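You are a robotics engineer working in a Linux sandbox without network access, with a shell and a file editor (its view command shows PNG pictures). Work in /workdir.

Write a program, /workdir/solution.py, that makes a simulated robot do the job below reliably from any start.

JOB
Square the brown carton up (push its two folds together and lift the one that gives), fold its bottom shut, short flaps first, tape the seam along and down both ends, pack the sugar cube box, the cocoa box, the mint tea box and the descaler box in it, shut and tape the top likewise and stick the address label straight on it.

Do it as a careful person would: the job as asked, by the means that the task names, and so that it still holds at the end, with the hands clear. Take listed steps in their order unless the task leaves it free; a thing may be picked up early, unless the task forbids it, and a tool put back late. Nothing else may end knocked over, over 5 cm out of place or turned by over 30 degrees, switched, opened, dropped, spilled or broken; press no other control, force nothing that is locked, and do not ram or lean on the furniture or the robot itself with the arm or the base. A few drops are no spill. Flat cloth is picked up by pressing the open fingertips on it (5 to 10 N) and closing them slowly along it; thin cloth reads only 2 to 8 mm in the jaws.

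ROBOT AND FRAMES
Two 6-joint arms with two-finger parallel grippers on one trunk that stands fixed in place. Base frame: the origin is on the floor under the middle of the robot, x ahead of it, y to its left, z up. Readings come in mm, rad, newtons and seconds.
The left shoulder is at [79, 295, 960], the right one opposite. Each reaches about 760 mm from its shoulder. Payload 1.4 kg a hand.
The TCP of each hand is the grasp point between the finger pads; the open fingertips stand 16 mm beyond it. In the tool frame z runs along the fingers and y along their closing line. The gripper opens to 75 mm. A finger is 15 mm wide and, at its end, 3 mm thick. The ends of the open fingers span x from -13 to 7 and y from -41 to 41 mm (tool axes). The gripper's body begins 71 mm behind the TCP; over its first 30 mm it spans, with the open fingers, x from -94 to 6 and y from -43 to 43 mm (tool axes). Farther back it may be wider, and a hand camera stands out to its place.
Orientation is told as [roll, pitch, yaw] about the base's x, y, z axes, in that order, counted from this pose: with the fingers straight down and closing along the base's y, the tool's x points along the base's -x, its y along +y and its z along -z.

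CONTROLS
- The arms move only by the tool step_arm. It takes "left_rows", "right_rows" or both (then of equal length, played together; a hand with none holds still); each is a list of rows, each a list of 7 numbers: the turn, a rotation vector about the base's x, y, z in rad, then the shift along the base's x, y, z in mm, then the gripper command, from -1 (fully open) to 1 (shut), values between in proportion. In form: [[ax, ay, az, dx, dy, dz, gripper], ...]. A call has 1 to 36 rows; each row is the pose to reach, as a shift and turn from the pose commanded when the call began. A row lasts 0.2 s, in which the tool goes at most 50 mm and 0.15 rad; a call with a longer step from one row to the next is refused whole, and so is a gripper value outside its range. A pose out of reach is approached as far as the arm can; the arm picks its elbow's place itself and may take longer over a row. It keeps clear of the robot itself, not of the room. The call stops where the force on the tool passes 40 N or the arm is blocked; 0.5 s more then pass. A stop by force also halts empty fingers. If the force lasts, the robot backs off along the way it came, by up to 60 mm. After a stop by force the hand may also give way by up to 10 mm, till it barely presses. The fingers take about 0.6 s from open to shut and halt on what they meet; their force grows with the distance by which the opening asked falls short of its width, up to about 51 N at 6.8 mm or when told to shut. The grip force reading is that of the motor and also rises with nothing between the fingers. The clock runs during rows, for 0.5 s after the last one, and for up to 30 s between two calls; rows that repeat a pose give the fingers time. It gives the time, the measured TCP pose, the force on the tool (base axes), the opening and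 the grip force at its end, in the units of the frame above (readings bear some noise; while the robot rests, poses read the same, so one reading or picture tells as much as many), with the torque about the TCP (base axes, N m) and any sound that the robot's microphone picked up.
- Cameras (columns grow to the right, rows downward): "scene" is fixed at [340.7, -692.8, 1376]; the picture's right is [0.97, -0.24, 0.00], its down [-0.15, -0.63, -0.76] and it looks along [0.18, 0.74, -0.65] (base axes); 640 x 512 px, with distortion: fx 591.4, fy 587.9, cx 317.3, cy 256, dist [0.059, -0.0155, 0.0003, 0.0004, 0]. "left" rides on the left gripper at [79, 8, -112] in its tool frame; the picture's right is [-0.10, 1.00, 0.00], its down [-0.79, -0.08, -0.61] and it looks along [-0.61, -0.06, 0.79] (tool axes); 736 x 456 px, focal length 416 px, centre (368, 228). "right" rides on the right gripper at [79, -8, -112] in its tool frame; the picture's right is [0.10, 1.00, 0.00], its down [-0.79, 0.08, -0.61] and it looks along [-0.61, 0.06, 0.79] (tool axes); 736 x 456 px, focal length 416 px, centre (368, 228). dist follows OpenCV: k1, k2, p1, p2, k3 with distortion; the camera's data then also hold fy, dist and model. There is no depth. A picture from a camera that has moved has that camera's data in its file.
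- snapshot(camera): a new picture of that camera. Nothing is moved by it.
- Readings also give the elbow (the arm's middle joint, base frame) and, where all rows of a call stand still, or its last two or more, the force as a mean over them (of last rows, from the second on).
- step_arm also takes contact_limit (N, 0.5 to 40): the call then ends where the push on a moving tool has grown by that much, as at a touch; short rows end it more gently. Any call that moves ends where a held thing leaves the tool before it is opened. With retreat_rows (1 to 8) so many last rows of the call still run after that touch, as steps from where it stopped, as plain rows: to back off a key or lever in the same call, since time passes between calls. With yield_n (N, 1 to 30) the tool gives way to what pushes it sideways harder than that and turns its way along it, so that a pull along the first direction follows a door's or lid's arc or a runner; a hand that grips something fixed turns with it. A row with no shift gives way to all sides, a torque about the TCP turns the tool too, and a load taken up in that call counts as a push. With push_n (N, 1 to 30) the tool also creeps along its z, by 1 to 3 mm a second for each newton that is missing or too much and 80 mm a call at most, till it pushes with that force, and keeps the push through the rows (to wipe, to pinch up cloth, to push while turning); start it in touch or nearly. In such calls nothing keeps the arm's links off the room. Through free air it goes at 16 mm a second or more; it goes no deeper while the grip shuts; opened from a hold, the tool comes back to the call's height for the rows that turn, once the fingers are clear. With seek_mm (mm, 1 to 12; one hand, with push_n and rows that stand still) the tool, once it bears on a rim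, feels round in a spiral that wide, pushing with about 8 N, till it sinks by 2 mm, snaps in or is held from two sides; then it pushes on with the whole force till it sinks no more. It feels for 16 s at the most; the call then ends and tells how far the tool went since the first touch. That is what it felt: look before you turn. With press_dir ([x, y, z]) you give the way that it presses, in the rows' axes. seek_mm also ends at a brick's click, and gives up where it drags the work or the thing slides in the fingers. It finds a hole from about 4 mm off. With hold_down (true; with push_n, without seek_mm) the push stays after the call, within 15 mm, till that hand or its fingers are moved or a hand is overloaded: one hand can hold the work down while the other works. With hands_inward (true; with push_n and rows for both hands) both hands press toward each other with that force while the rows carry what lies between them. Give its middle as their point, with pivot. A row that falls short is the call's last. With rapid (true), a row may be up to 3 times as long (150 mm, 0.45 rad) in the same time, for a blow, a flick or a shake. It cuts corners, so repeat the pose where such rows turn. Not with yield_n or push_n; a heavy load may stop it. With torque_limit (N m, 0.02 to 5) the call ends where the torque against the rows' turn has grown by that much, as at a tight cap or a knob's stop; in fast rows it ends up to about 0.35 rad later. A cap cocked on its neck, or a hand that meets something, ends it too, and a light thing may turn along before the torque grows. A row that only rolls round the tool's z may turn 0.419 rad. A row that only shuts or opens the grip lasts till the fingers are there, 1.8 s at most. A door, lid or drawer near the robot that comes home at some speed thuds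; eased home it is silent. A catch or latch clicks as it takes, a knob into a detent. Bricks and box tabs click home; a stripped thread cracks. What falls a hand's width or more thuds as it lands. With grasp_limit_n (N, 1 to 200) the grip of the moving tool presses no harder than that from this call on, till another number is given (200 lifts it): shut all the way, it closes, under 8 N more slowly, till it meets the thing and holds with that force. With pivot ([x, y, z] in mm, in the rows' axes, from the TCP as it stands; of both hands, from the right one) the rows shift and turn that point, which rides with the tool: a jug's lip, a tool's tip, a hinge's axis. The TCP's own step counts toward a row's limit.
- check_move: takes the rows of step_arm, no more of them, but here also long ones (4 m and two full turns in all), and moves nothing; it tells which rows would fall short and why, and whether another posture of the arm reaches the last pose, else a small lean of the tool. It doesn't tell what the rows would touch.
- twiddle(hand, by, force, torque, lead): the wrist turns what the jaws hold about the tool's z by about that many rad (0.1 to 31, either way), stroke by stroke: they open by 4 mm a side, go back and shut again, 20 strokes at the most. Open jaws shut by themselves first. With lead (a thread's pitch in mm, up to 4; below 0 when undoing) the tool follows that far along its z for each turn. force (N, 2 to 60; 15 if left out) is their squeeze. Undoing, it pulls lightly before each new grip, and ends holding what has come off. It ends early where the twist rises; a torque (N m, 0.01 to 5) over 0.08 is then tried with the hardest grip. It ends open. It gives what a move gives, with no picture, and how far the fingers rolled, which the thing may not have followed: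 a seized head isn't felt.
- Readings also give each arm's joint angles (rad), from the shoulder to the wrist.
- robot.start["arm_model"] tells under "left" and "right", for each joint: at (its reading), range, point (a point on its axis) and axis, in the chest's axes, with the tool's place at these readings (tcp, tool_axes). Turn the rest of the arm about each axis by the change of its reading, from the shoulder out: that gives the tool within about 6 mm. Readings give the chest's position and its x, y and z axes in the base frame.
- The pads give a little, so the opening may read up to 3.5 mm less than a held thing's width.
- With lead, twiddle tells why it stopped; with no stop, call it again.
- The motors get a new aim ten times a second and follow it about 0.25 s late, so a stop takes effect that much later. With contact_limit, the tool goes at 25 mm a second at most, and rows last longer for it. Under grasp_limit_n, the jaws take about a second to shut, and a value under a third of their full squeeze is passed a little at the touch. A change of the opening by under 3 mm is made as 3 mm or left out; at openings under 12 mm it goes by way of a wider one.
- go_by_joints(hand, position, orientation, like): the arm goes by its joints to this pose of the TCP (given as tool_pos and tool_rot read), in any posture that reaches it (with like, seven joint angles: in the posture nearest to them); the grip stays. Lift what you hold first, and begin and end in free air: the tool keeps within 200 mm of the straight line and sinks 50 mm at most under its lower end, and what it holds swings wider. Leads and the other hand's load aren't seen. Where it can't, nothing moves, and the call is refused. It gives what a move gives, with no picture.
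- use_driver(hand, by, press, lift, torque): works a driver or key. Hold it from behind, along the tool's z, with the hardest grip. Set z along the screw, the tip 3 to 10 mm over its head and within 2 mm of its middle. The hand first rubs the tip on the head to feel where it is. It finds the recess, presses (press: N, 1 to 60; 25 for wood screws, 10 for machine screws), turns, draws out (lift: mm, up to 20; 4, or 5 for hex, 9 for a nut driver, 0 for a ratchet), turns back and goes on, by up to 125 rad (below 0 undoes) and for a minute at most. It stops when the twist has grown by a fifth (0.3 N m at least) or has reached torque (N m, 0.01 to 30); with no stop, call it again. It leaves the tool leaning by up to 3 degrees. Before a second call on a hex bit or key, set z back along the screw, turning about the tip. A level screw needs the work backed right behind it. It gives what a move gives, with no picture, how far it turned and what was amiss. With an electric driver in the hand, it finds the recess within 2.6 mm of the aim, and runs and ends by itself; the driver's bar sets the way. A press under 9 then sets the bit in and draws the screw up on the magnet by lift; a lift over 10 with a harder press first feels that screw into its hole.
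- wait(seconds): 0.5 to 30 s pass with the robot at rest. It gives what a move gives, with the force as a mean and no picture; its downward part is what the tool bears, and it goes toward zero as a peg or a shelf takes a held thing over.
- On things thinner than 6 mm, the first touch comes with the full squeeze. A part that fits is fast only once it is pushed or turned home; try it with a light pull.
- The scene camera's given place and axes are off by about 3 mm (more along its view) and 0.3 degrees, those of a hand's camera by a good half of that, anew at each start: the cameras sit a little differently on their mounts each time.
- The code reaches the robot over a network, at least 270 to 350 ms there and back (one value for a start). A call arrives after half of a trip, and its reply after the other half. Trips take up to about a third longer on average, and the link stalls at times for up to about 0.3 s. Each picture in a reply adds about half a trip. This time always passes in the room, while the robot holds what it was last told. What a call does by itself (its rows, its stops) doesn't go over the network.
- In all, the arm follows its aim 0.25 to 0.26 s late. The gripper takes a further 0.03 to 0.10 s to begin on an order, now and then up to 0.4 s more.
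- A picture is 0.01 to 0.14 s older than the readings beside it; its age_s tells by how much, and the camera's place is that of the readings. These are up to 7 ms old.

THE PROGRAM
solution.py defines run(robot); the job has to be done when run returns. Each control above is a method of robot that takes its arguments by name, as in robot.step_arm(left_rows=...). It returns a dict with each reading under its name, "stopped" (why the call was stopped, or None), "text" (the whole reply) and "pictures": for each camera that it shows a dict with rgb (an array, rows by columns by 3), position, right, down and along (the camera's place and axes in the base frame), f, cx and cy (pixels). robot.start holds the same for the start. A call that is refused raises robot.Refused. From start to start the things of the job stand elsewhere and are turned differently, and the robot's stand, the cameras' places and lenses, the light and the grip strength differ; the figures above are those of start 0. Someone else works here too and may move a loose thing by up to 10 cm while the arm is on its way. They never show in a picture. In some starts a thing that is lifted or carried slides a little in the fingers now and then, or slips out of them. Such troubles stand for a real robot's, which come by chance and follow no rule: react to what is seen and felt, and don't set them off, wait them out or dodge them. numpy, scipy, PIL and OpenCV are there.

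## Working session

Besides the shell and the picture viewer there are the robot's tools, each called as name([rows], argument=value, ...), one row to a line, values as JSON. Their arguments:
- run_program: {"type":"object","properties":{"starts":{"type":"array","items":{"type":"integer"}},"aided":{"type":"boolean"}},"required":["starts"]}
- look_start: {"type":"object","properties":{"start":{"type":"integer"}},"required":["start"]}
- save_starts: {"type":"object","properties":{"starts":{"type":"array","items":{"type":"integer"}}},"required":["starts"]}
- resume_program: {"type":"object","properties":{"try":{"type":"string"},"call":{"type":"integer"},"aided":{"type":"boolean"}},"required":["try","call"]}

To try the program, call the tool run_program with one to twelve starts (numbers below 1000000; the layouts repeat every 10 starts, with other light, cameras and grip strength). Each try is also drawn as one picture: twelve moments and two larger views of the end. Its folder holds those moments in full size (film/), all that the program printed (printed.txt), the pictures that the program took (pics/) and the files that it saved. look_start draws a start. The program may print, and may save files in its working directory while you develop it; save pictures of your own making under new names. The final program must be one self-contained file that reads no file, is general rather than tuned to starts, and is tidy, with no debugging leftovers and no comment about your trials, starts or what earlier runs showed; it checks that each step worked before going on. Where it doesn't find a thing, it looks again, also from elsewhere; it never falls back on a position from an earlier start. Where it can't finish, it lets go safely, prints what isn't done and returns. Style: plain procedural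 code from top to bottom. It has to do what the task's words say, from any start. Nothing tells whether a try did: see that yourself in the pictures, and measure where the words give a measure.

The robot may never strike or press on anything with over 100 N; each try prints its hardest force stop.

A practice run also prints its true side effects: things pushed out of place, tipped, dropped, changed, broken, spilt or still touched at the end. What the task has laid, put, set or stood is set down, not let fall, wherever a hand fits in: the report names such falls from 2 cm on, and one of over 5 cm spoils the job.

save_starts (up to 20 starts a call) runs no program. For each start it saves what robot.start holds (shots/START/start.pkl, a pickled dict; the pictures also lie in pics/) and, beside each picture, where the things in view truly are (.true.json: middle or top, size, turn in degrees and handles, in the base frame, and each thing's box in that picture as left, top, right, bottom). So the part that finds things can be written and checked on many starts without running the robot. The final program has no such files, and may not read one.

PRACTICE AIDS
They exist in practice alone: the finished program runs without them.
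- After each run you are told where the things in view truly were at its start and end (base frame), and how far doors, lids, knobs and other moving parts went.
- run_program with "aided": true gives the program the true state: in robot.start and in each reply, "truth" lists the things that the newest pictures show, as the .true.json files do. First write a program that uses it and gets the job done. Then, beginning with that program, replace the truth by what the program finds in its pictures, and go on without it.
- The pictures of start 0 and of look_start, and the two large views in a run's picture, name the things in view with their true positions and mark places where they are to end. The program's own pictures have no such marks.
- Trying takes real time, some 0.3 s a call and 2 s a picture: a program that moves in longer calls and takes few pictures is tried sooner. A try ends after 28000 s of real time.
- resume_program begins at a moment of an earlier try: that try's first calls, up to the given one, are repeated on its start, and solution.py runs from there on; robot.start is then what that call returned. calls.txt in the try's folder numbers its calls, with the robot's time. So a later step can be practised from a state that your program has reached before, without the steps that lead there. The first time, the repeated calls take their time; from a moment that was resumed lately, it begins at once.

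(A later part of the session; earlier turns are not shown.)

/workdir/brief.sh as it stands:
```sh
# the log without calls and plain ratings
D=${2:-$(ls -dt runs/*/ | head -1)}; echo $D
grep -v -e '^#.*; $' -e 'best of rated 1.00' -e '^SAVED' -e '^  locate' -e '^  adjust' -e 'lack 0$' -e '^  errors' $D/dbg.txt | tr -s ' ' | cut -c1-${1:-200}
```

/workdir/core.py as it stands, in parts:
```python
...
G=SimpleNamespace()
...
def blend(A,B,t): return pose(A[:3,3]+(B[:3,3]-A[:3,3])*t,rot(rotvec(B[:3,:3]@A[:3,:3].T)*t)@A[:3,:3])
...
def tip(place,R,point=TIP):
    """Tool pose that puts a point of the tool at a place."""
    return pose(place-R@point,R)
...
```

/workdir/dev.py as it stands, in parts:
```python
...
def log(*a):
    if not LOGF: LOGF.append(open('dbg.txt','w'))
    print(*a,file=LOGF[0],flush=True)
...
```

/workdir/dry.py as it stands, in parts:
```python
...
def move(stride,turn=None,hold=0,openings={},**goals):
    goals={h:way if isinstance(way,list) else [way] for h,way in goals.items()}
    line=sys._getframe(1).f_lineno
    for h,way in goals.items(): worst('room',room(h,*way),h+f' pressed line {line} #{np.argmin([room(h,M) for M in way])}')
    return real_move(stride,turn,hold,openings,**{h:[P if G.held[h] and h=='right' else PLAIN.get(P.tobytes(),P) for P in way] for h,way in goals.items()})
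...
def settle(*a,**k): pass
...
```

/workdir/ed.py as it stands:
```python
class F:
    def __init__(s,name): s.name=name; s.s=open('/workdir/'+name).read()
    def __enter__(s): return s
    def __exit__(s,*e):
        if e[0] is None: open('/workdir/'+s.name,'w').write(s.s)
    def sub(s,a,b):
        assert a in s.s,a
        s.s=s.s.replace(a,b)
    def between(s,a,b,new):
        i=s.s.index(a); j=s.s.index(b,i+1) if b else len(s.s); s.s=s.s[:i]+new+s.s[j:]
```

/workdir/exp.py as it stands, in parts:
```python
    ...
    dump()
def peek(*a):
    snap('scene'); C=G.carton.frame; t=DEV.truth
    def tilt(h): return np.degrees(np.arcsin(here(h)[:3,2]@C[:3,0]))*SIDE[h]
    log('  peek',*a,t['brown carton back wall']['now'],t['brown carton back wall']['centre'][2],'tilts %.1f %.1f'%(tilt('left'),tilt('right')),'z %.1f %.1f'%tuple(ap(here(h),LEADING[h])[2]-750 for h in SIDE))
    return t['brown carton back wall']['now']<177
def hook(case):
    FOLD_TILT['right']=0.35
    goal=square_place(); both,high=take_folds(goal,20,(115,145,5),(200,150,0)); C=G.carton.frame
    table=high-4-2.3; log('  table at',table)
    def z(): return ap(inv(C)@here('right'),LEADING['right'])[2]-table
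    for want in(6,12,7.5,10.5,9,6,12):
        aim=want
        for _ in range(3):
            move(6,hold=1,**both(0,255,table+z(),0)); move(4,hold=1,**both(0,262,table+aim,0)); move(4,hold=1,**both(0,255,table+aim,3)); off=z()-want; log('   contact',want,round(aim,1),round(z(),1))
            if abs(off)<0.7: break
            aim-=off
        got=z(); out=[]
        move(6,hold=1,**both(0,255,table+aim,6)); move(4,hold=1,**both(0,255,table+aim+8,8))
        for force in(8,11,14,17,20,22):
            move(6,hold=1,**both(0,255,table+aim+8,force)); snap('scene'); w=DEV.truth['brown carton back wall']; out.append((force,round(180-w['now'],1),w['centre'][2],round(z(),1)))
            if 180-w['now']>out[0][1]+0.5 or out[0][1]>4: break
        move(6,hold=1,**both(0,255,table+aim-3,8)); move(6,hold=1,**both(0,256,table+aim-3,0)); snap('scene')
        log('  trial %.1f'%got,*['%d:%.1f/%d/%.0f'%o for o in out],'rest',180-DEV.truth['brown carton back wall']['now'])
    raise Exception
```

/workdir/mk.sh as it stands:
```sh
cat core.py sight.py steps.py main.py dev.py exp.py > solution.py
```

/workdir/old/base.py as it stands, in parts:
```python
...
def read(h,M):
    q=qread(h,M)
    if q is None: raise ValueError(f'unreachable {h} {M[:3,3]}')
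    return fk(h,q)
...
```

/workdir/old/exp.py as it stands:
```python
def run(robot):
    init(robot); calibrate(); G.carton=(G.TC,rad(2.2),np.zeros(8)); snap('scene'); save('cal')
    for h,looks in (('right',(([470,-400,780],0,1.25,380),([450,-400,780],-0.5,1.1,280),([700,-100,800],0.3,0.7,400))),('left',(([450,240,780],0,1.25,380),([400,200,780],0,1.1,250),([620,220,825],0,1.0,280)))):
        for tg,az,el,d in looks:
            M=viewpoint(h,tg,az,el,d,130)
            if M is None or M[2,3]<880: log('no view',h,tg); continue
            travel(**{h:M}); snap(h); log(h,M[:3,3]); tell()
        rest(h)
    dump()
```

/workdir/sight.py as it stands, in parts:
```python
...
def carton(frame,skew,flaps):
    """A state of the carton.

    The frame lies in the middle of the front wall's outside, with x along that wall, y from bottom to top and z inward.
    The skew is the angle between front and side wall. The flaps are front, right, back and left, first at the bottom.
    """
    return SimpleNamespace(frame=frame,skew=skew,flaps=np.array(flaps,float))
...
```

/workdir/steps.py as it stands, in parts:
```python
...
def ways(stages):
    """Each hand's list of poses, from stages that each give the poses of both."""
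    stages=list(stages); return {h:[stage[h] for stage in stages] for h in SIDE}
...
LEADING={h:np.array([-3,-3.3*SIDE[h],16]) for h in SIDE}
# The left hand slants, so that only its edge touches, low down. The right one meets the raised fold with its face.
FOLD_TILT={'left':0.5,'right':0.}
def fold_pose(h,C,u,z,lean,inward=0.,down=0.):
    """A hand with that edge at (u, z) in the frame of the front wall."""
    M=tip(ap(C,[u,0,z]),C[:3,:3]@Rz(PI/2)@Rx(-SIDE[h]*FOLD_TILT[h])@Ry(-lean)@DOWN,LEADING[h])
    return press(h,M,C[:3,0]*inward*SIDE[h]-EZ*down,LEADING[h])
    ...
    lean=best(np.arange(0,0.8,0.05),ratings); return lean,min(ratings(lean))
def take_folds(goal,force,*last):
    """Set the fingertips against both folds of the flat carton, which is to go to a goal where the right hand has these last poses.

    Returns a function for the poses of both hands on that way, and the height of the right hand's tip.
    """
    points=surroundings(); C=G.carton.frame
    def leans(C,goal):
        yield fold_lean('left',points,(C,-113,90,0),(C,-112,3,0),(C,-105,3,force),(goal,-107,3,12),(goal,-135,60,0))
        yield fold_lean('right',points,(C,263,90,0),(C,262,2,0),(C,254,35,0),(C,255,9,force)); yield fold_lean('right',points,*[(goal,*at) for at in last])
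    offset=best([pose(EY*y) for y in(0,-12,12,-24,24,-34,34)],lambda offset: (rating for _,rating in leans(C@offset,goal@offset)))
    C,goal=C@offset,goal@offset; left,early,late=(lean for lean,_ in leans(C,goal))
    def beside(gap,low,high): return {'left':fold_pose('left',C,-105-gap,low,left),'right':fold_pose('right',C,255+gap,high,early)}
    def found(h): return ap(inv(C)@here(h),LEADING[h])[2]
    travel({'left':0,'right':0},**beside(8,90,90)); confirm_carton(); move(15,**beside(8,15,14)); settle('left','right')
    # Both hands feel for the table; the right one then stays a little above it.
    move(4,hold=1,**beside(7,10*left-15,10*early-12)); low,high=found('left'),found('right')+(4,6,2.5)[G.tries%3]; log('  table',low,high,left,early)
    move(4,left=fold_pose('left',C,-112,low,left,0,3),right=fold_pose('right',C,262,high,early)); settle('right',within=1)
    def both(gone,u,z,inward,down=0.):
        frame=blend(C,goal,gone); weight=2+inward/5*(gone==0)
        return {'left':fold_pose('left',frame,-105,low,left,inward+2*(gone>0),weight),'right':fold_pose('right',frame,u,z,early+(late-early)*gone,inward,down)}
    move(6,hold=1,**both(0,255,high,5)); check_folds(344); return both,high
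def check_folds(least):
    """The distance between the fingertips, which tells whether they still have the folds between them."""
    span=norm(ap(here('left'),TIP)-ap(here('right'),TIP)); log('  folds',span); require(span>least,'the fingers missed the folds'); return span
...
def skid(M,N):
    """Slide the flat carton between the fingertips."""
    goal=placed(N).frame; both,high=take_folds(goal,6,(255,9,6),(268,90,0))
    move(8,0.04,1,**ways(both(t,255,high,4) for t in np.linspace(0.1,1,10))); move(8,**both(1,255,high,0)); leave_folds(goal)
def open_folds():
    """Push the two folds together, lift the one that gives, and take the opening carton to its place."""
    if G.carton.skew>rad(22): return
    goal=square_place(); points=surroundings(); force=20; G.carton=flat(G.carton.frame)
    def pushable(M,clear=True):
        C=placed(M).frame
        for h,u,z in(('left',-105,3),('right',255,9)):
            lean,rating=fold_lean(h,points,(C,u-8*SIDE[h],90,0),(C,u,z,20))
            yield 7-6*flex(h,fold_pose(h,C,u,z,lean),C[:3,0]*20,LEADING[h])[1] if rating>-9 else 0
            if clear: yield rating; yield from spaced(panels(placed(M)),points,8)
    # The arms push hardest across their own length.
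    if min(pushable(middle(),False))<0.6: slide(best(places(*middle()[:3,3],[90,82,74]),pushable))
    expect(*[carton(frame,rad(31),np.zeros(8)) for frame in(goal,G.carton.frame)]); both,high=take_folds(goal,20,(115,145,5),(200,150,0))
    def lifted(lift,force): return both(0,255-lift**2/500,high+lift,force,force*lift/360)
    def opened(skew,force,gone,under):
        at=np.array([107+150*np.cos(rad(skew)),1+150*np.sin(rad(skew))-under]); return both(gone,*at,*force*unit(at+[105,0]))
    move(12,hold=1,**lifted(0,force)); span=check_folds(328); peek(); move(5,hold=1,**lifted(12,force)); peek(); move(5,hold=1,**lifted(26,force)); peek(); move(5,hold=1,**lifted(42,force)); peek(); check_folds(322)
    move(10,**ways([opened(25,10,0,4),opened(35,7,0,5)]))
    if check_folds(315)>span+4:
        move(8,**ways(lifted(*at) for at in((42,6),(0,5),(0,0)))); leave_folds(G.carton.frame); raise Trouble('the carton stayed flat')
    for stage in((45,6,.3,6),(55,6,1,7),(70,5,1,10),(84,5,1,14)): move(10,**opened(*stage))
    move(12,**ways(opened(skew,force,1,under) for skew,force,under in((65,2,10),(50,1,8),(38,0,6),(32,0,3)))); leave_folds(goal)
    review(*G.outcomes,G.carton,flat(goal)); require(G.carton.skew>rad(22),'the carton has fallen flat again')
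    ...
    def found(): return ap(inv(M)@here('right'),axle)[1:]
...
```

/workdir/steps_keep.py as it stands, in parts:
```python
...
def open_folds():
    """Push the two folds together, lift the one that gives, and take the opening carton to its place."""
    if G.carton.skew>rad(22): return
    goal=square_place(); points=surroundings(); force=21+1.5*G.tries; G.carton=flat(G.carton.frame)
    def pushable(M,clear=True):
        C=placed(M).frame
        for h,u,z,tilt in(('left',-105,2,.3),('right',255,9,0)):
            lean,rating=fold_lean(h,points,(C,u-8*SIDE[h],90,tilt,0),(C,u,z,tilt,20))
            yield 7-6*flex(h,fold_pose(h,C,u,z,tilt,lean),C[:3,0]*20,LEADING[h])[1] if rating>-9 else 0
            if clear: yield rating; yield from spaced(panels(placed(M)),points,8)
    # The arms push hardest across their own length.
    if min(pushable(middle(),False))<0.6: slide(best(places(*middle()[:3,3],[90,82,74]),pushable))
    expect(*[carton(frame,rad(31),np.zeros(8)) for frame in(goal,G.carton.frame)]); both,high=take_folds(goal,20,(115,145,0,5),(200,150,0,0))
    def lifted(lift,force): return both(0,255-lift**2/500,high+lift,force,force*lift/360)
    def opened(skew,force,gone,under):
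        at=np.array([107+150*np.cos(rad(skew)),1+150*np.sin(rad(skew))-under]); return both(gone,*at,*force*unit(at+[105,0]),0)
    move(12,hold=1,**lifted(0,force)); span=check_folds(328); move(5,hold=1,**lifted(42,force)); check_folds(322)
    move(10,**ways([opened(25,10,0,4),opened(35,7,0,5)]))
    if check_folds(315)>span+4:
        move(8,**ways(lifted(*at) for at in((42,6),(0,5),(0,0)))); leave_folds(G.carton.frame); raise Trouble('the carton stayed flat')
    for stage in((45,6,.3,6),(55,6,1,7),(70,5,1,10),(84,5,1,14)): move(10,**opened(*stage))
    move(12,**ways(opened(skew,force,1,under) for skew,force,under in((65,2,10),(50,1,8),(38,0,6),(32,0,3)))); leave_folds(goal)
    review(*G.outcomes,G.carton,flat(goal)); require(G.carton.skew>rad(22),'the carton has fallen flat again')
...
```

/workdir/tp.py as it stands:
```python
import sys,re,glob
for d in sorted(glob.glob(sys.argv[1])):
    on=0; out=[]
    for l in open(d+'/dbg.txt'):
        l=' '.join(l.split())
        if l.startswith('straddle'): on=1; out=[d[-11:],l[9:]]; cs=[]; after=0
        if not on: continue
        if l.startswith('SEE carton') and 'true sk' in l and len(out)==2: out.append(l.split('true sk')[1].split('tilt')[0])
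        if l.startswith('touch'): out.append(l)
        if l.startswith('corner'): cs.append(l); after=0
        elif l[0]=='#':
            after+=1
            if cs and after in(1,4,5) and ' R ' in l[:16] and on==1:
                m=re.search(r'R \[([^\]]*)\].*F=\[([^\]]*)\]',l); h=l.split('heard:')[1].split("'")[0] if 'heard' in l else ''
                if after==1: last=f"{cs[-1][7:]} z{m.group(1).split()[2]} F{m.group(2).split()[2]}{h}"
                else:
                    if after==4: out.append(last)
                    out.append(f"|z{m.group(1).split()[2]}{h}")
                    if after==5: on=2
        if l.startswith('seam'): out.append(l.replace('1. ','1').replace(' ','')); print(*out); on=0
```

```bash
cd /workdir && python3 - <<'E'
from ed import F
with F('steps.py') as f:
    f.sub("""# The left hand slants, so that only its edge touches, low down. The right one meets the raised fold with its face.
FOLD_TILT={'left':0.5,'right':0.}""","""# The hands slant, so that only that edge touches.
FOLD_TILT={'left':0.5,'right':0.35}""")
    f.sub("def take_folds(goal,force,*last):","def take_folds(goal,force,rise,*last):")
    f.sub("""    Returns a function for the poses of both hands on that way, and the height of the right hand's tip.""","""    The left hand rests on the table and the right one is raised by rise.
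    Returns a function for the poses of both hands on that way, and the height of the right hand's tip.""")
    f.between("    # Both hands feel for the table; the right one then stays","def check_folds(",'''    move(4,hold=1,**beside(7,10*left-15,10*early-10)); low=found('left'); wanted=high=found('right')+rise; log('  table',low,high,left,early)
    def both(gone,u,z,inward,down=0.):
        frame=blend(C,goal,gone); weight=2+inward/5*(gone==0)
        return {'left':fold_pose('left',frame,-105,low,left,inward+2*(gone>0),weight),'right':fold_pose('right',frame,u,z,early+(late-early)*gone,inward,down)}
    move(4,left=fold_pose('left',C,-112,low,left,0,3),right=fold_pose('right',C,262,high,early)); settle('right')
    for _ in range(4):
        move(4,hold=1,**both(0,255,high,3)); off=found('right')-wanted; log('  contact',off)
        if abs(off)<rise/10: break
        move(4,hold=1,**ways(both(0,u,z,0) for u,z in((255,high),(263,high),(263,high-off)))); high-=off
    move(6,hold=1,**both(0,255,high,6)); check_folds(344); return both,high
''')
    f.sub("if abs(off)<rise/10: break","if abs(off)<(0.9 if rise>6 else 3): break")
    f.sub("take_folds(goal,6,(255,9,6)","take_folds(goal,6,4,(255,9,6)")
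    f.sub("both,high=take_folds(goal,20,(115,145,5),(200,150,0))","\n    # The carton only gives where the right hand meets the upper of its two layers.\n    both,high=take_folds(goal,force,(8.7,9.7,7.7)[G.tries%3],(115,145,5),(200,150,0))")
    f.sub("G.carton.frame)]); \n","G.carton.frame)])\n")
    f.sub("force=20;","force=19;")
    f.sub("peek(); move(5,hold=1,**lifted(12,force)); peek(); move(5,hold=1,**lifted(26,force)); peek(); move(5,hold=1,**lifted(42,force)); peek(); check_folds(322)","move(5,hold=1,**lifted(42,force)); check_folds(322)")
s=open('/workdir/exp.py').read()
s=s[:s.index('def peek(')]+'def hook(case): pass\n'
open('/workdir/exp.py','w').write(s)
E
sh mk.sh; sed -n '/^def take_folds/,/^def overbend/p' steps.py | tail -32 | cut -c1-150 | head -5;  for s in 41 47 48 49; do echo "=== $s"; sh brief.sh 220 runs/110_start$s | awk '/TROUBLE/&&!/stayed flat|not where/{c++} c<1{a[NR]=$0} c==1&&!d{for(i=NR-22;i<NR;i++)print a[i]; print; d=1}'; done
```

```text
    out=goal[:3,0]*15
    move(15,left=[toward('left',G.aim['left'],d) for d in(EZ*3-out,EZ*100-out*1.6)],right=[toward('right',G.aim['right'],out+EZ*z) for z in(5,90)])
def skid(M,N):
    """Slide the flat carton between the fingertips."""
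    goal=placed(N).frame; both,high=take_folds(goal,6,4,(255,9,6),(268,90,0))
=== 41
#294 t=763 R [ 515.1 -132.2 1127.1] e=[ 6.9 -0.9 60.4] F=[ 4.5 -0.7 2.5] w=21.9; ['heard: rip, rip, rip']
 route left 2 14 lack 1 
#297 t=780 R [ 395. -32. 1114.3] e=[ 98.8 -77.5 91.9] F=[2.5 0. 4.1] w=21.9; ['heard: rip, rip, rip']
#298 t=788 R [ 301.9 43.7 1067.2] e=[ 4.9 -1.2 43.8] F=[ 1. -1.6 -1.3] w=21.9; ['heard: rip, rip, rip']
 corner [88.7 60. ] 6
 corner [94.7 60.1] 6
 corner [99.9 60.2] 6
 corner [106.1 60.1] 6
 corner [116.8 52.3] 6
 corner [118.3 41.9] 6
#309 t=807 R [ 282.9 63. 1046.1] e=[-11.2 11.9 11.2] F=[-3.4 2.4 -1.6] w=21.9; ['heard: rip']
 corner [115.4 38. ] 6
#310 t=810 R [ 284.7 63.1 1012.9] e=[-12.9 16.8 11.6] F=[-2.2 3.1 -0.3] w=21.9; ['heard: rip']
 down 111.01314572483088 8.446960037661626 [' rip rip, rip', ' rip, rip, rip rip, rip, rip rip, rip, rip', ' rip rip']
#311 t=813 R [ 299.3 50.6 1036.2] e=[-12.2 13. 7.1] F=[-2. 2.6 -7.9] w=21.9; ['heard: rip']
#313 t=818 R [ 326.5 27.2 1064.1] e=[-13.6 13.2 6.4] F=[-4.1 2.9 -7.3] w=21.9; ['heard: snap']
 route right 0 121 lack 25 (carton gap -57 at 0.8)
#318 t=845 R [ 511.1 -429.6 823.2] e=[9.5 1.2 6.1] F=[ 0.5 -0.9 -6.1] w=21.9; ['heard: thud']
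 carton ['scene'] [ -18.8 -101.6] [37.7 2.3] seen 0.94 agree 0.59 doubt 0.3 cover 60614
 carton ['scene'] [ -18.8 -101.6] [37.7 2.4] seen 0.94 agree 0.58 doubt 0.4 cover 60679
 carton ['scene', 'left'] [ -18.3 -101.7] [37.7 2.8] seen 0.87 agree 0.37 doubt 0.3 cover 48014
 carton ['scene', 'right'] [ -18.9 -101.6] [37.8 2.4] seen 0.76 agree 0.37 doubt 0.3 cover 46828
TROUBLE the carton is not to be seen [('tape', 1131), ('review', 747)]
=== 47
 SEE carton [523. -89. 804.] 142 sk 89 [90 90 90 90 40 82 42 84] err [-2. -0.1 1.5] 0.1 true sk 89 [90 90 90 90 40 87 43 87] tilt 0
 straddle [ 6.2 47.5 43.8]
 carton ['scene'] [-0.2 1.4] [-0.4 0. ] seen 0.27 agree 1.00 doubt 0.6 cover 8038
 touch [-111.5 4.9]
 corner [-111.3 37.5] 6
 corner [-112.3 47.4] 6
 corner [-99.7 60.8] 6
 corner [-80. 60.1] 6
 route left 1 9 lack 1 
 corner [81.2 58.1] 6
 corner [88.8 60.1] 6
 corner [96.1 60.1] 6
 corner [103.8 59.4] 6
 corner [119.4 42.2] 6
 corner [115.6 34.2] 6
#527 t=1434 R [322.3 71.1 933.5] e=[-17.1 17.4 0.9] F=[-3.2 2.1 0.1] w=21.8; ['heard: rip, rip']
 down 113.40715249539366 1.7773371741442645 ['', '', ' rip, rip']
#530 t=1441 R [365.3 41.4 991.5] e=[-16.1 16. 11.6] F=[-5.1 3.7 -6. ] w=21.8; ['heard: snap']
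 route right 2 84 lack 7 (carton gap 18 at 0.2)
 carton ['scene'] [0.8 1.2] [-0.2 0.2] seen 1.00 agree 0.84 doubt 0.3 cover 41552
 SEE carton [524. -88. 804.] 142 sk 89 [90 90 90 90 90 90 90 90]
 seam [0. 0. 0. 0. 0. 0. 0. 0. 0. 0. 0. 0. 0.]
TROUBLE the tape did not run off in one piece [('tape', 1133)]
=== 48
 in slot 0.5277856939298946
== 16 pack the descaler box 102s 09:59:12
 route left 1 9 lack 0 
 SEE descaler box [417. 368. 765.] -14 err [ 1.8 -0.7 0. ] -0.3
 route left 1 9 lack 0 
 carton ['scene'] [-0.1 -0.1] [-0. 0. -0.3 -0.1 0.8 0.3] seen 0.92 agree 0.92 doubt 0.3 cover 40372
 SEE carton [423. -36. 804.] 118 sk 88 [ 90 90 90 90 0 -49 3 -69] err [ 0.4 -5.9 1.6] 0.0 true sk 88 [ 90 90 90 90 -1 -51 1 -70] tilt 0
 stowed 5.250195560350107
 in slot 0.59030241594864
== 17 fold the short top flaps 105s 09:59:38
 postures left [array([1.3, 1. ]), array([1.3, 1.1]), array([1.3, 0.9]), array([1.3, 0.8]), array([1.3, 0.8])]
 best of rated 0.96 @1 fold_postures.<locals>.ratings
 postures right [array([1.1, 0.8]), array([1.2, 1. ]), array([1.3, 0.9]), array([1.3, 0.8]), array([1.3, 0.8])]
 route left 2 11 lack 0 
 carton ['scene'] [ 0.3 -1.2] [-0. 0.1 -1.7 0. 0. 0. ] seen 0.37 agree 0.87 doubt 0.5 cover 11852
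 SEE carton [423. -37. 804.] 118 sk 88 [ 90 90 90 90 0 -49 2 -70] err [ 0.8 -6.8 1.4] -0.0 true sk 88 [ 90 90 90 90 -1 -51 1 -70] tilt 0
#466 t=1320 
 short [array([-0.1, 66. , 17.3]), array([ -2.5, -64.4, 16.9])]
 carton ['scene'] [ 3.3 -4.1] [ 0. -0.1 -3.7 0.1 -0.1 0.1] seen 1.00 agree 0.94 doubt 0.3 cover 46551
 SEE carton [426. -40. 804.] 118 sk 88 [90 90 90 90 0 82 0 82]
== 18 fold the far long flap 107s 10:00:23
 best of rated -9.03 @2 drag.<locals>.<lambda>
TROUBLE a pose is out of reach of the right arm [('fold_long', 1016), ('place_for_taping', 1089), ('station', 898), ('slide', 889), ('drag', 877), ('travel', 292)]
=== 49
 carton ['scene'] [-3. -4.5] [ 0.6 0. -0.6 0. 0. 0.2] seen 0.91 agree 0.84 doubt 0.4 cover 30226
 SEE carton [ 472. -165. 804.] 131 sk 88 [90 90 90 90 1 88 0 82] err [6.6 4.6 1.6] 0.5 true sk 87 [90 90 90 90 1 88 0 82] tilt 0
 route right 1 9 lack 0 
 carton ['scene'] [-0.1 -0.1] [-0. 0. 0.1 -1. 0. 5.2] seen 0.76 agree 0.81 doubt 0.3 cover 32613
 SEE carton [ 472. -165. 804.] 131 sk 88 [90 90 90 90 0 93 0 82] err [6.5 4.7 1.5] 0.3 true sk 87 [90 90 90 90 0 89 0 80] tilt 0
#477 t=1288 
 route right 1 5 lack 0 
 carton ['scene'] [ 0. -0.6] [-0.5 -0.2 0.1 -1. 1. 0.1] seen 0.96 agree 0.87 doubt 0.4 cover 34555
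 SEE carton [ 472. -165. 804.] 130 sk 88 [90 90 90 90 42 88 0 83] err [6.3 4.8 1.6] 0.2 true sk 87 [90 90 90 90 42 88 0 83] tilt 0
== 19 fold the near long flap 104s 10:00:05
 best of rated 0.35 @19 place_for_taping.<locals>.ratings
 route left 1 3 lack 0 
 carton ['scene'] [49.5 41.1] [-9.8 0. 0. 0. 0. 0. ] seen 0.10 agree 0.79 doubt 3.4 cover 2377
 SEE carton [ 522. -124. 804.] 120 sk 88 [90 90 90 90 42 88 0 83] err [56. 45.8 1.6] -9.5 true sk 87 [90 90 90 90 42 84 0 88] tilt 0
#491 t=1336 
 carton ['scene'] [ 7. -4.] [-0. 1.8 -0.9 -3.1 3.4 -1.7] seen 0.96 agree 0.90 doubt 0.4 cover 34521
 SEE carton [ 478. -168. 804.] 130 sk 89 [90 90 90 90 39 86 42 86] err [6.7 4.5 1.5] -0.1 true sk 89 [90 90 90 90 39 86 43 86] tilt 0
== 20 turn the tape gun 108s 10:00:31
== 21 tape the seam 108s 10:00:31
 best of rated 0.35 @19 place_for_taping.<locals>.ratings
 SEE tape gun [ 616. -375. 779.] 44 err [11.4 -2.9 0. ] 1.0
 route right 2 20 lack 0 
TROUBLE a pose is out of reach of the left arm [('tape', 1130), ('run_gun', 1107), ('travel', 292)]
```

```bash
cd /workdir && grep -e errors -A0 runs/110_start49/dbg.txt | cut -c1-400; grep -A3 errors runs/110_start49/dbg.txt | cut -c1-300| tail -3;  sh brief.sh 200 runs/110_start49 | grep -v -e route -e '^ carton' -e corner -e '^#' | cut -c1-150 | awk '/^== 0/,/^== 19/' | grep -e '^==' -e best -e TROUBLE -e 'SEE carton' -e 'SEE tape' | awk '/SEE carton/{if(!s)print substr($0,1,90); s=1; next} /^==/{s=0} {print}'
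```

```text
  errors {'left': array([-0. ,  5.1,  0.3, -9.9,  5. ,  4.5, -4.7, -0.3,  1.6,  0.8, -4.2,  0. ,  0.3,  1.4, -4.9, -1.2, -0.3, -0.3]), 'right': array([  0.5,  -1.3,   1.8, -20.4,  -4.4,   0.7, -12.2,  -0.1,  -2.3,  -2.2,  -1.5,   0.2,  -0.9,  -0.2,  -2.3,  -0.4,  -0.4,  -0.2]), 'scene': array([-0.7, -0.4,  4.6,  0.2, -1.1,  1.2])}
SAVED 0 call 61
== 1 find the things 16s 09:48:35
  carton ['scene'] [-0. -0.] [0. 0.] seen 0.88 agree 0.82 doubt 0.3 cover 55769
== 0 calibrate 1s 09:47:00
 SEE carton [ 451. -121. 757.] 83 sk 3 [0 0 0 0 0 0 0 0]
== 1 find the things 16s 09:48:35
 SEE carton [ 457. -115. 756.] 83 sk 2 [0 0 0 0 0 0 0 0]
 SEE tape gun [ 602. -447. 779.] -1 err [8.7 8.1 0. ] 0.5
== 2 open the carton 21s 09:48:57
 best of rated -0.11 @33 square_place.<locals>.ratings
 SEE carton [ 457. -116. 756.] 83 sk 2 [0 0 0 0 0 0 0 0] err [ 9.9 2. -0.1] 0.4 true sk 2 
== 3 square the carton 27s 09:49:31
 SEE carton [ 482. -105. 791.] 89 sk 31 [0 0 0 0 0 0 0 0] err [ 8.5 3.9 -0.6] -0.3 true sk
== 4 turn the bottom up 34s 09:50:23
 best of rated 0.58 @17 tumble.<locals>.holdable
 best of rated 0.88 @7 shove_postures.<locals>.<lambda>
 best of rated 0.63 @17 shove_postures.<locals>.on_the_way
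 SEE carton [484. -38. 828.] 90 sk 92 [0 0 0 0 0 0 0 0] err [ 9.8 2.8 -0.5] 0.2 true sk 92
== 5 fold the short bottom flaps 41s 09:51:14
 SEE carton [432. -4. 877.] 90 sk 90 [-1 0 2 0 0 0 0 0] err [7.9 4. 0.7] 0.2 true sk 89 [0
== 6 fold the far long flap 43s 09:51:53
 best of rated 0.87 @7 shove_postures.<locals>.<lambda>
 SEE carton [431. -4. 877.] 90 sk 90 [-3 94 3 94 0 0 0 0] err [8. 3.8 0.7] 0.3 true sk 89 
== 7 fold the near long flap 48s 09:52:33
 SEE carton [480. -93. 877.] 138 sk 88 [ 0 101 42 101 0 0 0 0] err [13.5 9.4 0.7] 0.2 true
== 8 turn the tape gun 50s 09:52:57
 SEE tape gun [ 604. -450. 779.] -2 err [11. 5.6 0. ] 0.2
== 9 tape the seam 52s 09:53:13
 SEE tape gun [ 615. -378. 779.] 43 err [12.2 -0.9 0. ] 1.3
 SEE carton [475. -99. 877.] 138 sk 87 [ 44 101 42 99 0 0 0 0] err [7.5 3. 0.7] 0.3 true s
== 10 lay the carton down 65s 09:55:11
 best of rated 0.87 @13 tumble.<locals>.holdable
 best of rated 0.86 @7 shove_postures.<locals>.on_the_way
 SEE carton [482. -99. 877.] 140 sk 88 [90 90 90 90 0 0 0 0] err [11.7 8.2 0.5] 0.0 true s
 best of rated 0.95 @14 tumble.<locals>.ratings
== 11 stand the carton up 70s 09:55:58
 best of rated 0.56 @24 shove_postures.<locals>.on_the_way
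 best of rated 0.96 @3 shove_postures.<locals>.<lambda>
 SEE carton [417. -10. 828.] 89 sk 87 [90 90 90 90 0 0 0 0] err [10.1 1.7 -0.4] -0.1 true 
 best of rated 0.89 @1 stand_up.<locals>.<lambda>
== 12 splay the short top flaps 78s 09:56:44
 SEE carton [417. -34. 804.] 150 sk 87 [90 90 90 90 0 2 1 -2] err [5.9 4. 1.5] -0.0 true s
== 13 pack the sugar cube box 81s 09:57:05
 SEE carton [411. -34. 804.] 149 sk 88 [ 90 90 90 90 0 -53 1 -68] err [6.8 5.2 1.4] 0.6 tr
== 14 pack the cocoa box 84s 09:57:28
 SEE carton [411. -35. 804.] 148 sk 88 [ 90 90 90 90 0 -53 1 -68] err [6.6 4.5 1.5] 0.3 tr
== 15 pack the mint tea box 87s 09:57:49
 SEE carton [410. -36. 804.] 149 sk 88 [ 90 90 90 90 0 -53 1 -68] err [6.4 4.7 1.5] 0.4 tr
== 16 pack the descaler box 90s 09:58:12
 SEE carton [409. -37. 804.] 148 sk 88 [ 90 90 90 90 0 -53 1 -68] err [5.9 4.2 1.5] 0.1 tr
== 17 fold the short top flaps 92s 09:58:31
 SEE carton [410. -37. 804.] 148 sk 88 [ 90 90 90 90 1 -53 2 -68] err [6.6 3.8 1.4] 0.1 tr
== 18 fold the far long flap 96s 09:59:11
 best of rated 0.35 @19 place_for_taping.<locals>.ratings
 SEE carton [412. -37. 804.] 148 sk 88 [90 90 90 90 0 88 0 80] err [6.5 4.5 1.5] 0.3 true 
== 19 fold the near long flap 104s 10:00:05
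```

```bash
cd /workdir && python3 tp.py 'runs/110*' | cut -c1-200; awk '/^== 21/,/TROUBLE/' runs/110_start47/dbg.txt | tr -s ' ' | grep -v -e 'best of' -e '^ locate' | cut -c1-170 | head -48
```

```text
110_start40 [-2.5 48.4 45. ] touch [-113.4 4.5] [-91.7 61.5] 6 z1126.7 F2.8 rip, rip |z1115.2 rip, rip, rip |z1067.8 rip, rip, rip seam[1111111111111.]
110_start40 [-0.9 49.8 44.9] touch [-113.6 6.6] [-87.2 62.3] 6 z1055.1 F2.7 rip, rip, rip |z1042.6 rip, rip, rip |z995.8 rip, rip, rip seam[1111111111110.4]
110_start40 [-2.5 66. 44.5] touch [-113.9 6.1] [-84.4 65.6] 6 z1058.4 F2.2 rip, rip, rip |z1045.7 rip, rip, rip |z998.5 rip, rip, rip seam[1111111111111.]
110_start42 [ 1.8 48.1 45.4] touch [-114.5 4.5] [-90.5 65.5] 6 z1130.1 F3. rip, rip |z1117.4 rip, rip, rip |z1070.7 rip, rip, rip seam[1111111111111.]
110_start42 [-0.9 50.8 44.8] touch [-115.5 5.9] [-82.2 61.9] 6 z1053.1 F2.9 rip, rip |z1041.4 rip, rip, rip |z995.8 rip, rip, rip seam[1111111111111.]
110_start43 [-1.2 48.2 42.3] touch [-114.9 5.4] [-85.7 61.4] 6 z1125. F5.2 rip, rip, rip |z1109.5 rip, rip, rip |z1066.1 rip, rip seam[1111111111111.]
110_start43 [ 0. 49.6 41.6] touch [-115.1 4.8] [-81.2 58.9] 6 z1049.5 F3. rip, rip |z1034.1 rip, rip, rip |z992.3 rip, rip seam[1111111111111.]
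110_start46 [-0.3 47.4 46.1] touch [-116.1 8. ] [-87.4 61.4] 6 z1126.6 F2.7 rip, rip, rip |z1114. rip, rip, rip |z1068.1 rip, rip, rip seam[1111111111111.]
110_start46 [-1.2 47.8 46.5] touch [-117.1 7.3] [-85.5 62.8] 6 z1053.6 F2.7 rip, rip, rip |z1042.9 rip, rip, rip |z995.7 rip, rip, rip seam[1111111111111.]
110_start47 [-0.3 49.5 44.8] touch [-110.7 3.5] [-81.2 59.4] 6 z1123.3 F4.4 rip, rip, rip |z1111.6 rip, rip |z1064.6 rip, rip, rip seam[1111111111111.]
110_start47 [ 6.2 47.5 43.8] touch [-111.5 4.9] [-80. 60.1] 6 z1049.7 F2.7 |z1037.5 |z992.4 seam[0.0.0.0.0.0.0.0.0.0.0.0.0.]
110_start47 [-0.1 52.8 44.6] touch [-111.5 1.8] [-80.6 59.3] 6 z1050.1 F3.2 rip, rip, rip |z1037.2 rip, rip, rip |z992.3 rip, rip seam[1111111111111.]
110_start47 [ 0.5 65.7 44.6] touch [-112. 5.3] [-84. 60.4] 6 z1048.7 F2.3 rip, rip, rip |z1036.1 rip |z992.4 seam[1111111111111.]
110_start48 [ 1.7 47.4 43.3] touch [-115.3 4.3] [-84.9 60.9] 6 z1125.8 F4.1 rip, rip, rip |z1113.7 rip, rip, rip, rip |z1068.9 rip, rip seam[1111111111111.]
110_start49 [ 2.8 48.8 44.8]  87 [90 90 90 99 1 0 1 0]  touch [-115.5 5.1] [-88.3 64.2] 6 z1130.2 F3.7 rip, rip, rip |z1116.6 rip, rip, rip |z1069.8 rip, rip, rip seam[0.7111111111111]
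== 21 tape the seam 107s 10:00:28
#477 t=1318 R [ 443.3 -458.7 961.5] e=[ 4. -3.2 0.2] F=[-4.5 2.7 -3.5] w=75.0; 
 SEE tape gun [ 666. -410. 779.] 42 err [9.6 4.4 0. ] 1.2
#479 t=1323 R [ 504.7 -515.6 843.9] e=[ 1.8 -2.2 1.9] F=[-3.2 1.4 0.1] w=50.1; 
#480 t=1324 R [ 501.7 -515.8 784.2] e=[-1.5 -2.3 0.2] F=[-0.5 0.5 1.3] w=50.1; 
#481 t=1326 R [ 502.9 -514.3 782.9] e=[-0.2 -0.7 -1.1] F=[-4.2 1.9 1.7] w=50.1; 
#482 t=1327 R [ 501.8 -513.6 770.3] e=[-1.3 0. -1.7] F=[0.2 0. 1.5] w=50.1; 
#483 t=1328 R [ 502.1 -512.7 770.3] e=[-1. 0.9 -1.7] F=[-4.5 3.2 1.1] w=50.1; 
#484 t=1330 R [ 505.1 -513.5 773.1] e=[2.1 0.1 1.1] F=[ 2.2 -1.7 -0.8] w=50.1; 
#485 t=1331 R [ 500.8 -511.9 769.3] e=[-2.4 1.9 -2.7] F=[-2.6 2.7 1.1] w=50.1; 
#486 t=1333 R [ 500.5 -511.7 769.3] e=[-2.8 2. -2.7] F=[-2.8 1.7 0.4] w=21.8; 
#487 t=1335 R [ 505. -513.6 807.4] e=[ 2. 0.2 -4.6] F=[-0.8 0.2 -6.7] w=21.8; 
 route right 1 10 lack 0 
#488 t=1344 R [ 673.5 -193.8 1015.2] e=[1.2 1.2 5.5] F=[-6.9 0.1 -1.7] w=21.8; 
#489 t=1345 R [ 673.7 -193.9 1014.6] e=[1.4 1.1 5. ] F=[-2. -0.1 -2.8] w=21.8; 
#490 t=1351 L [484.9 -65.2 941.1] e=[-0.5 -4.6 2.3] F=[-1.2 2.1 -0.1] w=67.5; 
 carton ['scene'] [-0.3 0.6] [-0.1 0. 0. 0. 0. 0. ] seen 0.31 agree 1.00 doubt 0.6 cover 8312
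 SEE carton [523. -89. 804.] 142 sk 89 [90 90 90 90 40 82 42 84] err [-2. -0.1 1.5] 0.1 true sk 89 [90 90 90 90 40 87 43 87] tilt 0
#492 t=1353 L [483.1 -65.9 924.8] e=[-2.5 -5.2 3.9] F=[-0.3 0. 1.7] w=67.5; 
#493 t=1354 L [484.1 -64.1 923.7] e=[-1.4 -3.5 2.8] F=[ 1.8 -3.2 3.5] w=67.5; 
#494 t=1356 L [485.3 -62.7 923.7] e=[-0.2 -2. 2.9] F=[-4.3 2.1 -0.2] w=67.5; 
#495 t=1357 L [485.5 -63. 923.8] e=[ 0. -2.2 2.8] F=[-6.4 4.2 0.2] w=67.5; 
#496 t=1359 L [488.5 -58.8 905.5] e=[ 5.9 -0.5 2.7] F=[ 0.3 -0.4 3.1] w=64.7; 
#497 t=1361 L [489.6 -58. 897. ] e=[16.4 -8.4 22.5] F=[ 2.8 -2.1 7. ] w=60.8; 
#498 t=1362 L [489.3 -56.8 882.5] e=[ 26.4 -17. 35.1] F=[-6.9 3.9 6.1] w=51.5; 
#499 t=1364 L [489.4 -56.3 875.1] e=[ 33.9 -23.4 46.4] F=[ 1.4 -0.7 10.4] w=44.0; 
#500 t=1365 L [489. -55.3 865.9] e=[ 41.3 -29.6 53.4] F=[-0.2 -0.4 13. ] w=37.5; 
#501 t=1366 L [487.4 -55. 864.8] e=[ 47.3 -36.5 64.2] F=[ 2.4 -1.9 15.3] w=35.0; 
 straddle [ 6.2 47.5 43.8]
 carton ['scene'] [-0.2 1.4] [-0.4 0. ] seen 0.27 agree 1.00 doubt 0.6 cover 8038
#503 t=1369 R [ 657.5 -181.4 996.5] e=[ 2.7 0.2 -3.2] F=[ 6. -0.4 -3.9] w=21.8; 
#504 t=1370 R [ 654.9 -181. 998.8] e=[-0. 0.7 -0.8] F=[ 7.2 -0.2 -5.2] w=21.8; 
#505 t=1371 R [ 654.2 -181. 998.5] e=[-0.7 0.6 -1.2] F=[ 1. -0.3 -6.2] w=21.8; 
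#506 t=1372 R [ 654.6 -181.4 1000.8] e=[-0.2 0.3 1.2] F=[ 0.7 -0.5 -6.6] w=21.8; 
#507 t=1377 R [ 644.3 -175.2 997.8] e=[ 24.1 -25.2 23.5] F=[ 4.8 -3.1 -3.9] w=21.8; 
 touch [-111.5 4.9]
#508 t=1380 R [ 645.1 -175. 1030.1] e=[ 24.1 -25. 18.6] F=[ 3.7 -2.9 -7.8] w=21.8; 
 corner [-111.3 37.5] 6
#509 t=1381 R [ 642. -172.5 1041.2] e=[ 18.2 -19.5 17.5] F=[ 6.4 -2.4 -5.6] w=21.8; 
 corner [-112.3 47.4] 6
#510 t=1383 R [ 637.1 -168.9 1053.2] e=[ 12.2 -15.2 19.3] F=[ 2.3 -1.2 -5.2] w=21.8; 
 corner [-99.7 60.8] 6
#511 t=1384 R [ 622.8 -158.4 1052. ] e=[ 2. -1.2 26.5] F=[ 4.7 -0.8 0.1] w=21.8; 
 corner [-80. 60.1] 6
#512 t=1390 R [ 559.6 -113.3 1049.7] e=[12.1 -1.3 63.7] F=[ 4.6 -0.4 2.7] w=21.8; 
#513 t=1394 L [474.3 -47.6 893.3] e=[ 0.6 4.5 -13. ] F=[ 8.2 -6.6 1.2] w=34.4; 
 route left 1 9 lack 1 
#514 t=1398 L [586.8 62.3 900.2] e=[ 2.5 7.1 -8.3] F=[-5.3 -0.1 -0.4] w=0.0; 
```

```bash
cd /workdir && for s in 40 47; do echo == $s; awk '/^== 21/,/^== 22/' runs/110_start$s/dbg.txt | tr -s ' ' | awk '/touch/{on=1} /seam \[|TROUBLE/{print; on=0} on&&/corner|touch|down/{printf "%s; ", $0} on&&/heard/{sub(/ t=.*e=/," e"); sub(/w=.*heard:/,""); printf "%s\n", $0}' | cut -c1-420; done
```

```text
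== 40
 touch [-113.6 6.6]; #505 e[ 24.4 -25.5 22.2] F=[ 4.2 -2.8 -6.3]  rip, rip']
 corner [-114.1 39.6] 6;  corner [-114.7 48.3] 6;  corner [-106. 60.1] 6;  corner [-87.2 62.3] 6; #509 e[12.9 -2. 64.6] F=[ 5. -1.2 2.7]  rip, rip, rip']
#512 e[104.3 -72.3 96.1] F=[6.5 2.1 2.4]  rip, rip, rip']
#513 e[ 9.8 3.6 48.4] F=[ 1.1 -1.5 -2.4]  rip, rip, rip']
 corner [88.5 61.1] 6;  corner [94.4 62.1] 6;  corner [100.1 61.5] 6;  corner [104.1 61.6] 6;  corner [109.7 60.3] 6;  corner [122.3 45.3] 6;  corner [117.6 39.4] 6;  down 115.39849174934 10.843989985667918 [' rip rip, rip', ' rip, rip, rip rip, rip, rip rip, rip, rip', '']; #527 e[-13.1 16.1 5.8] F=[-3.5 2.3 -6.8]  snap']
 seam [1. 1. 1. 1. 1. 1. 1. 1. 1. 1. 1. 1. 0.4]
TROUBLE the tape did not run off in one piece [('tape', 1133)]
 touch [-113.9 6.1]; #575 e[ 25.3 -26.6 20.9] F=[ 2.8 -2.5 -7.2]  rip, rip']
 corner [-113.9 38.5] 6;  corner [-114.6 45.2] 6;  corner [-115.5 51.9] 6;  corner [-105.9 64.9] 6;  corner [-84.4 65.6] 6; #580 e[13.6 -1.7 64.8] F=[ 5. -0.5 2.2]  rip, rip, rip']
#583 e[105.1 -72.5 96.2] F=[ 3.1 -0.1 3.3]  rip, rip, rip']
#584 e[10.1 3.1 48.2] F=[-0.6 -1.7 -1.1]  rip, rip, rip']
 corner [89.3 62.8] 6;  corner [93.7 63. ] 6;  corner [98.9 62.9] 6;  corner [104.1 63. ] 6;  corner [116.2 58.2] 6; #594 e[-1.2 10. 26.3] F=[-1.4 -2.4 0.5]  rip']
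 corner [113.7 57.3] 10;  corner [113.6 58.2] 14;  corner [116. 57.1] 6;  corner [113.1 57.8] 10;  corner [113.7 57.2] 14;  corner [114.6 57.2] 18;  corner [116.1 56.8] 22;  corner [115.9 56.3] 26;  corner [122.2 40.8] 6; #603 e[-13.5 20.4 11.9] F=[-2.7 2.1 -1.8]  rip, rip, rip']
 down 113.48215678427295 9.290137365379564 [' rip rip, rip', ' rip, rip, rip rip, rip, rip rip, rip, rip', ' rip rip, rip, rip']; #606 e[-11.6 13.8 4.7] F=[-3.7 2.2 -7.9]  snap']
 seam [1. 1. 1. 1. 1. 1. 1. 1. 1. 1. 1. 1. 1.]
== 47
 touch [-111.5 4.9];  corner [-111.3 37.5] 6;  corner [-112.3 47.4] 6;  corner [-99.7 60.8] 6;  corner [-80. 60.1] 6;  corner [81.2 58.1] 6;  corner [88.8 60.1] 6;  corner [96.1 60.1] 6;  corner [103.8 59.4] 6;  corner [119.4 42.2] 6;  corner [115.6 34.2] 6; #527 e[-17.1 17.4 0.9] F=[-3.2 2.1 0.1]  rip, rip']
 down 113.40715249539366 1.7773371741442645 ['', '', ' rip, rip']; #530 e[-16.1 16. 11.6] F=[-5.1 3.7 -6. ]  snap']
 seam [0. 0. 0. 0. 0. 0. 0. 0. 0. 0. 0. 0. 0.]
TROUBLE the tape did not run off in one piece [('tape', 1133)]
 touch [-111.5 1.8]; #579 e[ 25.1 -22.5 15.4] F=[ 4.3 -2.7 -6.4]  rip, rip']
 corner [-111.4 34.1] 6;  corner [-113.2 39.6] 6;  corner [-113.1 43.9] 6;  corner [-112.9 47. ] 6;  corner [-105.7 55.1] 6; #584 e[ 15.2 -12.8 29.5] F=[ 8.1 -1.9 -2.2]  rip']
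 corner [-103.2 56.5] 6;  corner [-104.2 57.1] 10;  corner [-101.9 58.7] 6;  corner [-102.4 58.7] 10;  corner [-80.6 59.3] 6; #589 e[14.1 0.4 65.6] F=[ 3.7 -1.1 3.2]  rip, rip, rip']
#592 e[ 99.2 -64.5 94.4] F=[2.9 0.2 4.9]  rip, rip, rip']
#593 e[ 7.3 5.9 48.6] F=[-0.7 -3.1 0.6]  rip, rip']
 corner [89.4 57.9] 6;  corner [95.9 58.9] 6;  corner [103. 59.3] 6; #601 e[ 0.3 3.6 13.5] F=[-1.1 -1. -5.7]  rip']
 corner [118.2 35.3] 6; #602 e[-18.1 18.7 -5.3] F=[-3.3 2. -0.8]  rip, rip, snap, rip']
 down 113.62537787616347 -2.6924890283575422 [' rip rip, rip rip', ' rip, rip, rip rip, rip, rip rip, rip', ' rip rip, rip, snap, rip']; #605 e[-14.9 14. -0.5] F=[-4.2 1.8 -7.7]  snap']
 seam [1. 1. 1. 1. 1. 1. 1. 1. 1. 1. 1. 1. 1.]
TROUBLE the tape did not run off in one piece [('tape', 1133)]
 touch [-112. 5.3]; #650 e[ 23.9 -21.7 18.7] F=[ 3.5 -2.5 -7.2]  rip, rip']
 corner [-111.9 36.9] 6;  corner [-112.9 47.5] 6;  corner [-84. 60.4] 6; #653 e[10. 1.8 63.1] F=[ 5.8 -0.2 2.3]  rip, rip, rip']
#656 e[ 95.6 -65.7 92. ] F=[3.1 0.6 3.7]  rip']
 corner [89.9 57.5] 6;  corner [97.3 58.3] 6; #664 e[ 0.5 3.8 30.8] F=[-2. -3. -1.]  snap']
 corner [110.9 51.5] 6;  corner [113.5 45.5] 6;  corner [113.2 44. ] 10;  corner [113.1 37. ] 6; #668 e[-18.6 16.3 -1.5] F=[-1.9 1.9 -1.4]  rip, rip']
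 down 112.06700147063944 1.1831518115512267 [' rip rip, rip', ' rip, rip, rip rip', ' snap rip, rip']; #671 e[-16.6 13.7 2.4] F=[-3.3 3.6 -8.4]  snap']
 seam [1. 1. 1. 1. 1. 1. 1. 1. 1. 1. 1. 1. 1.]
TROUBLE the tape did not run off in one piece [('tape', 1133)]
 touch [-112.2 3.7]; #722 e[ 24. -24.6 19.1] F=[ 4.1 -3.3 -8.5]  rip']
 corner [-112.4 37.6] 6;  corner [-113.5 43.2] 6;  corner [-112.7 48.1] 6;  corner [-103.5 58.8] 6; #726 e[ 4.6 -0.6 30. ] F=[ 4.5 -0.3 -1. ]  rip']
 corner [-83.8 60.2] 6; #727 e[13.7 -0.4 67.2] F=[ 4.6 -1. 2.4]  rip, rip, rip']
#730 e[ 97.8 -69.8 93.1] F=[ 2.7 -0.3 6.6]  rip, rip']
#731 e[ 7.8 3.5 48.6] F=[-0.2 -1.6 0. ]  rip, rip, rip']
 corner [87.8 59.3] 6;  corner [91.4 60. ] 6;  corner [96.3 59.6] 6;  corner [101.4 59. ] 6;  corner [112.1 53.3] 6;  corner [108.9 54.4] 10;  corner [109.7 53.3] 14;  corner [110.2 53.2] 18;  corner [110.7 53.6] 22;  corner [117. 47.4] 6; #746 e[-7.4 11.4 18.7] F=[-1.1 3.4 -4.1]  rip']
 corner [108.5 55.3] 10;  corner [109.8 54. ] 14;  corner [110.7 52.9] 18;  corner [110.4 52.8] 22;  corner [111. 52.7] 26;  corner [116.8 45.3] 6;  corner [114. 44.2] 10;  corner [114.4 40.5] 6; #754 e[-15.5 16.5 10.5] F=[-2.5 3.2 -4.2]  rip']
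TROUBLE the roller does not go round an edge [('tape', 1130), ('run_gun', 1120)]
```

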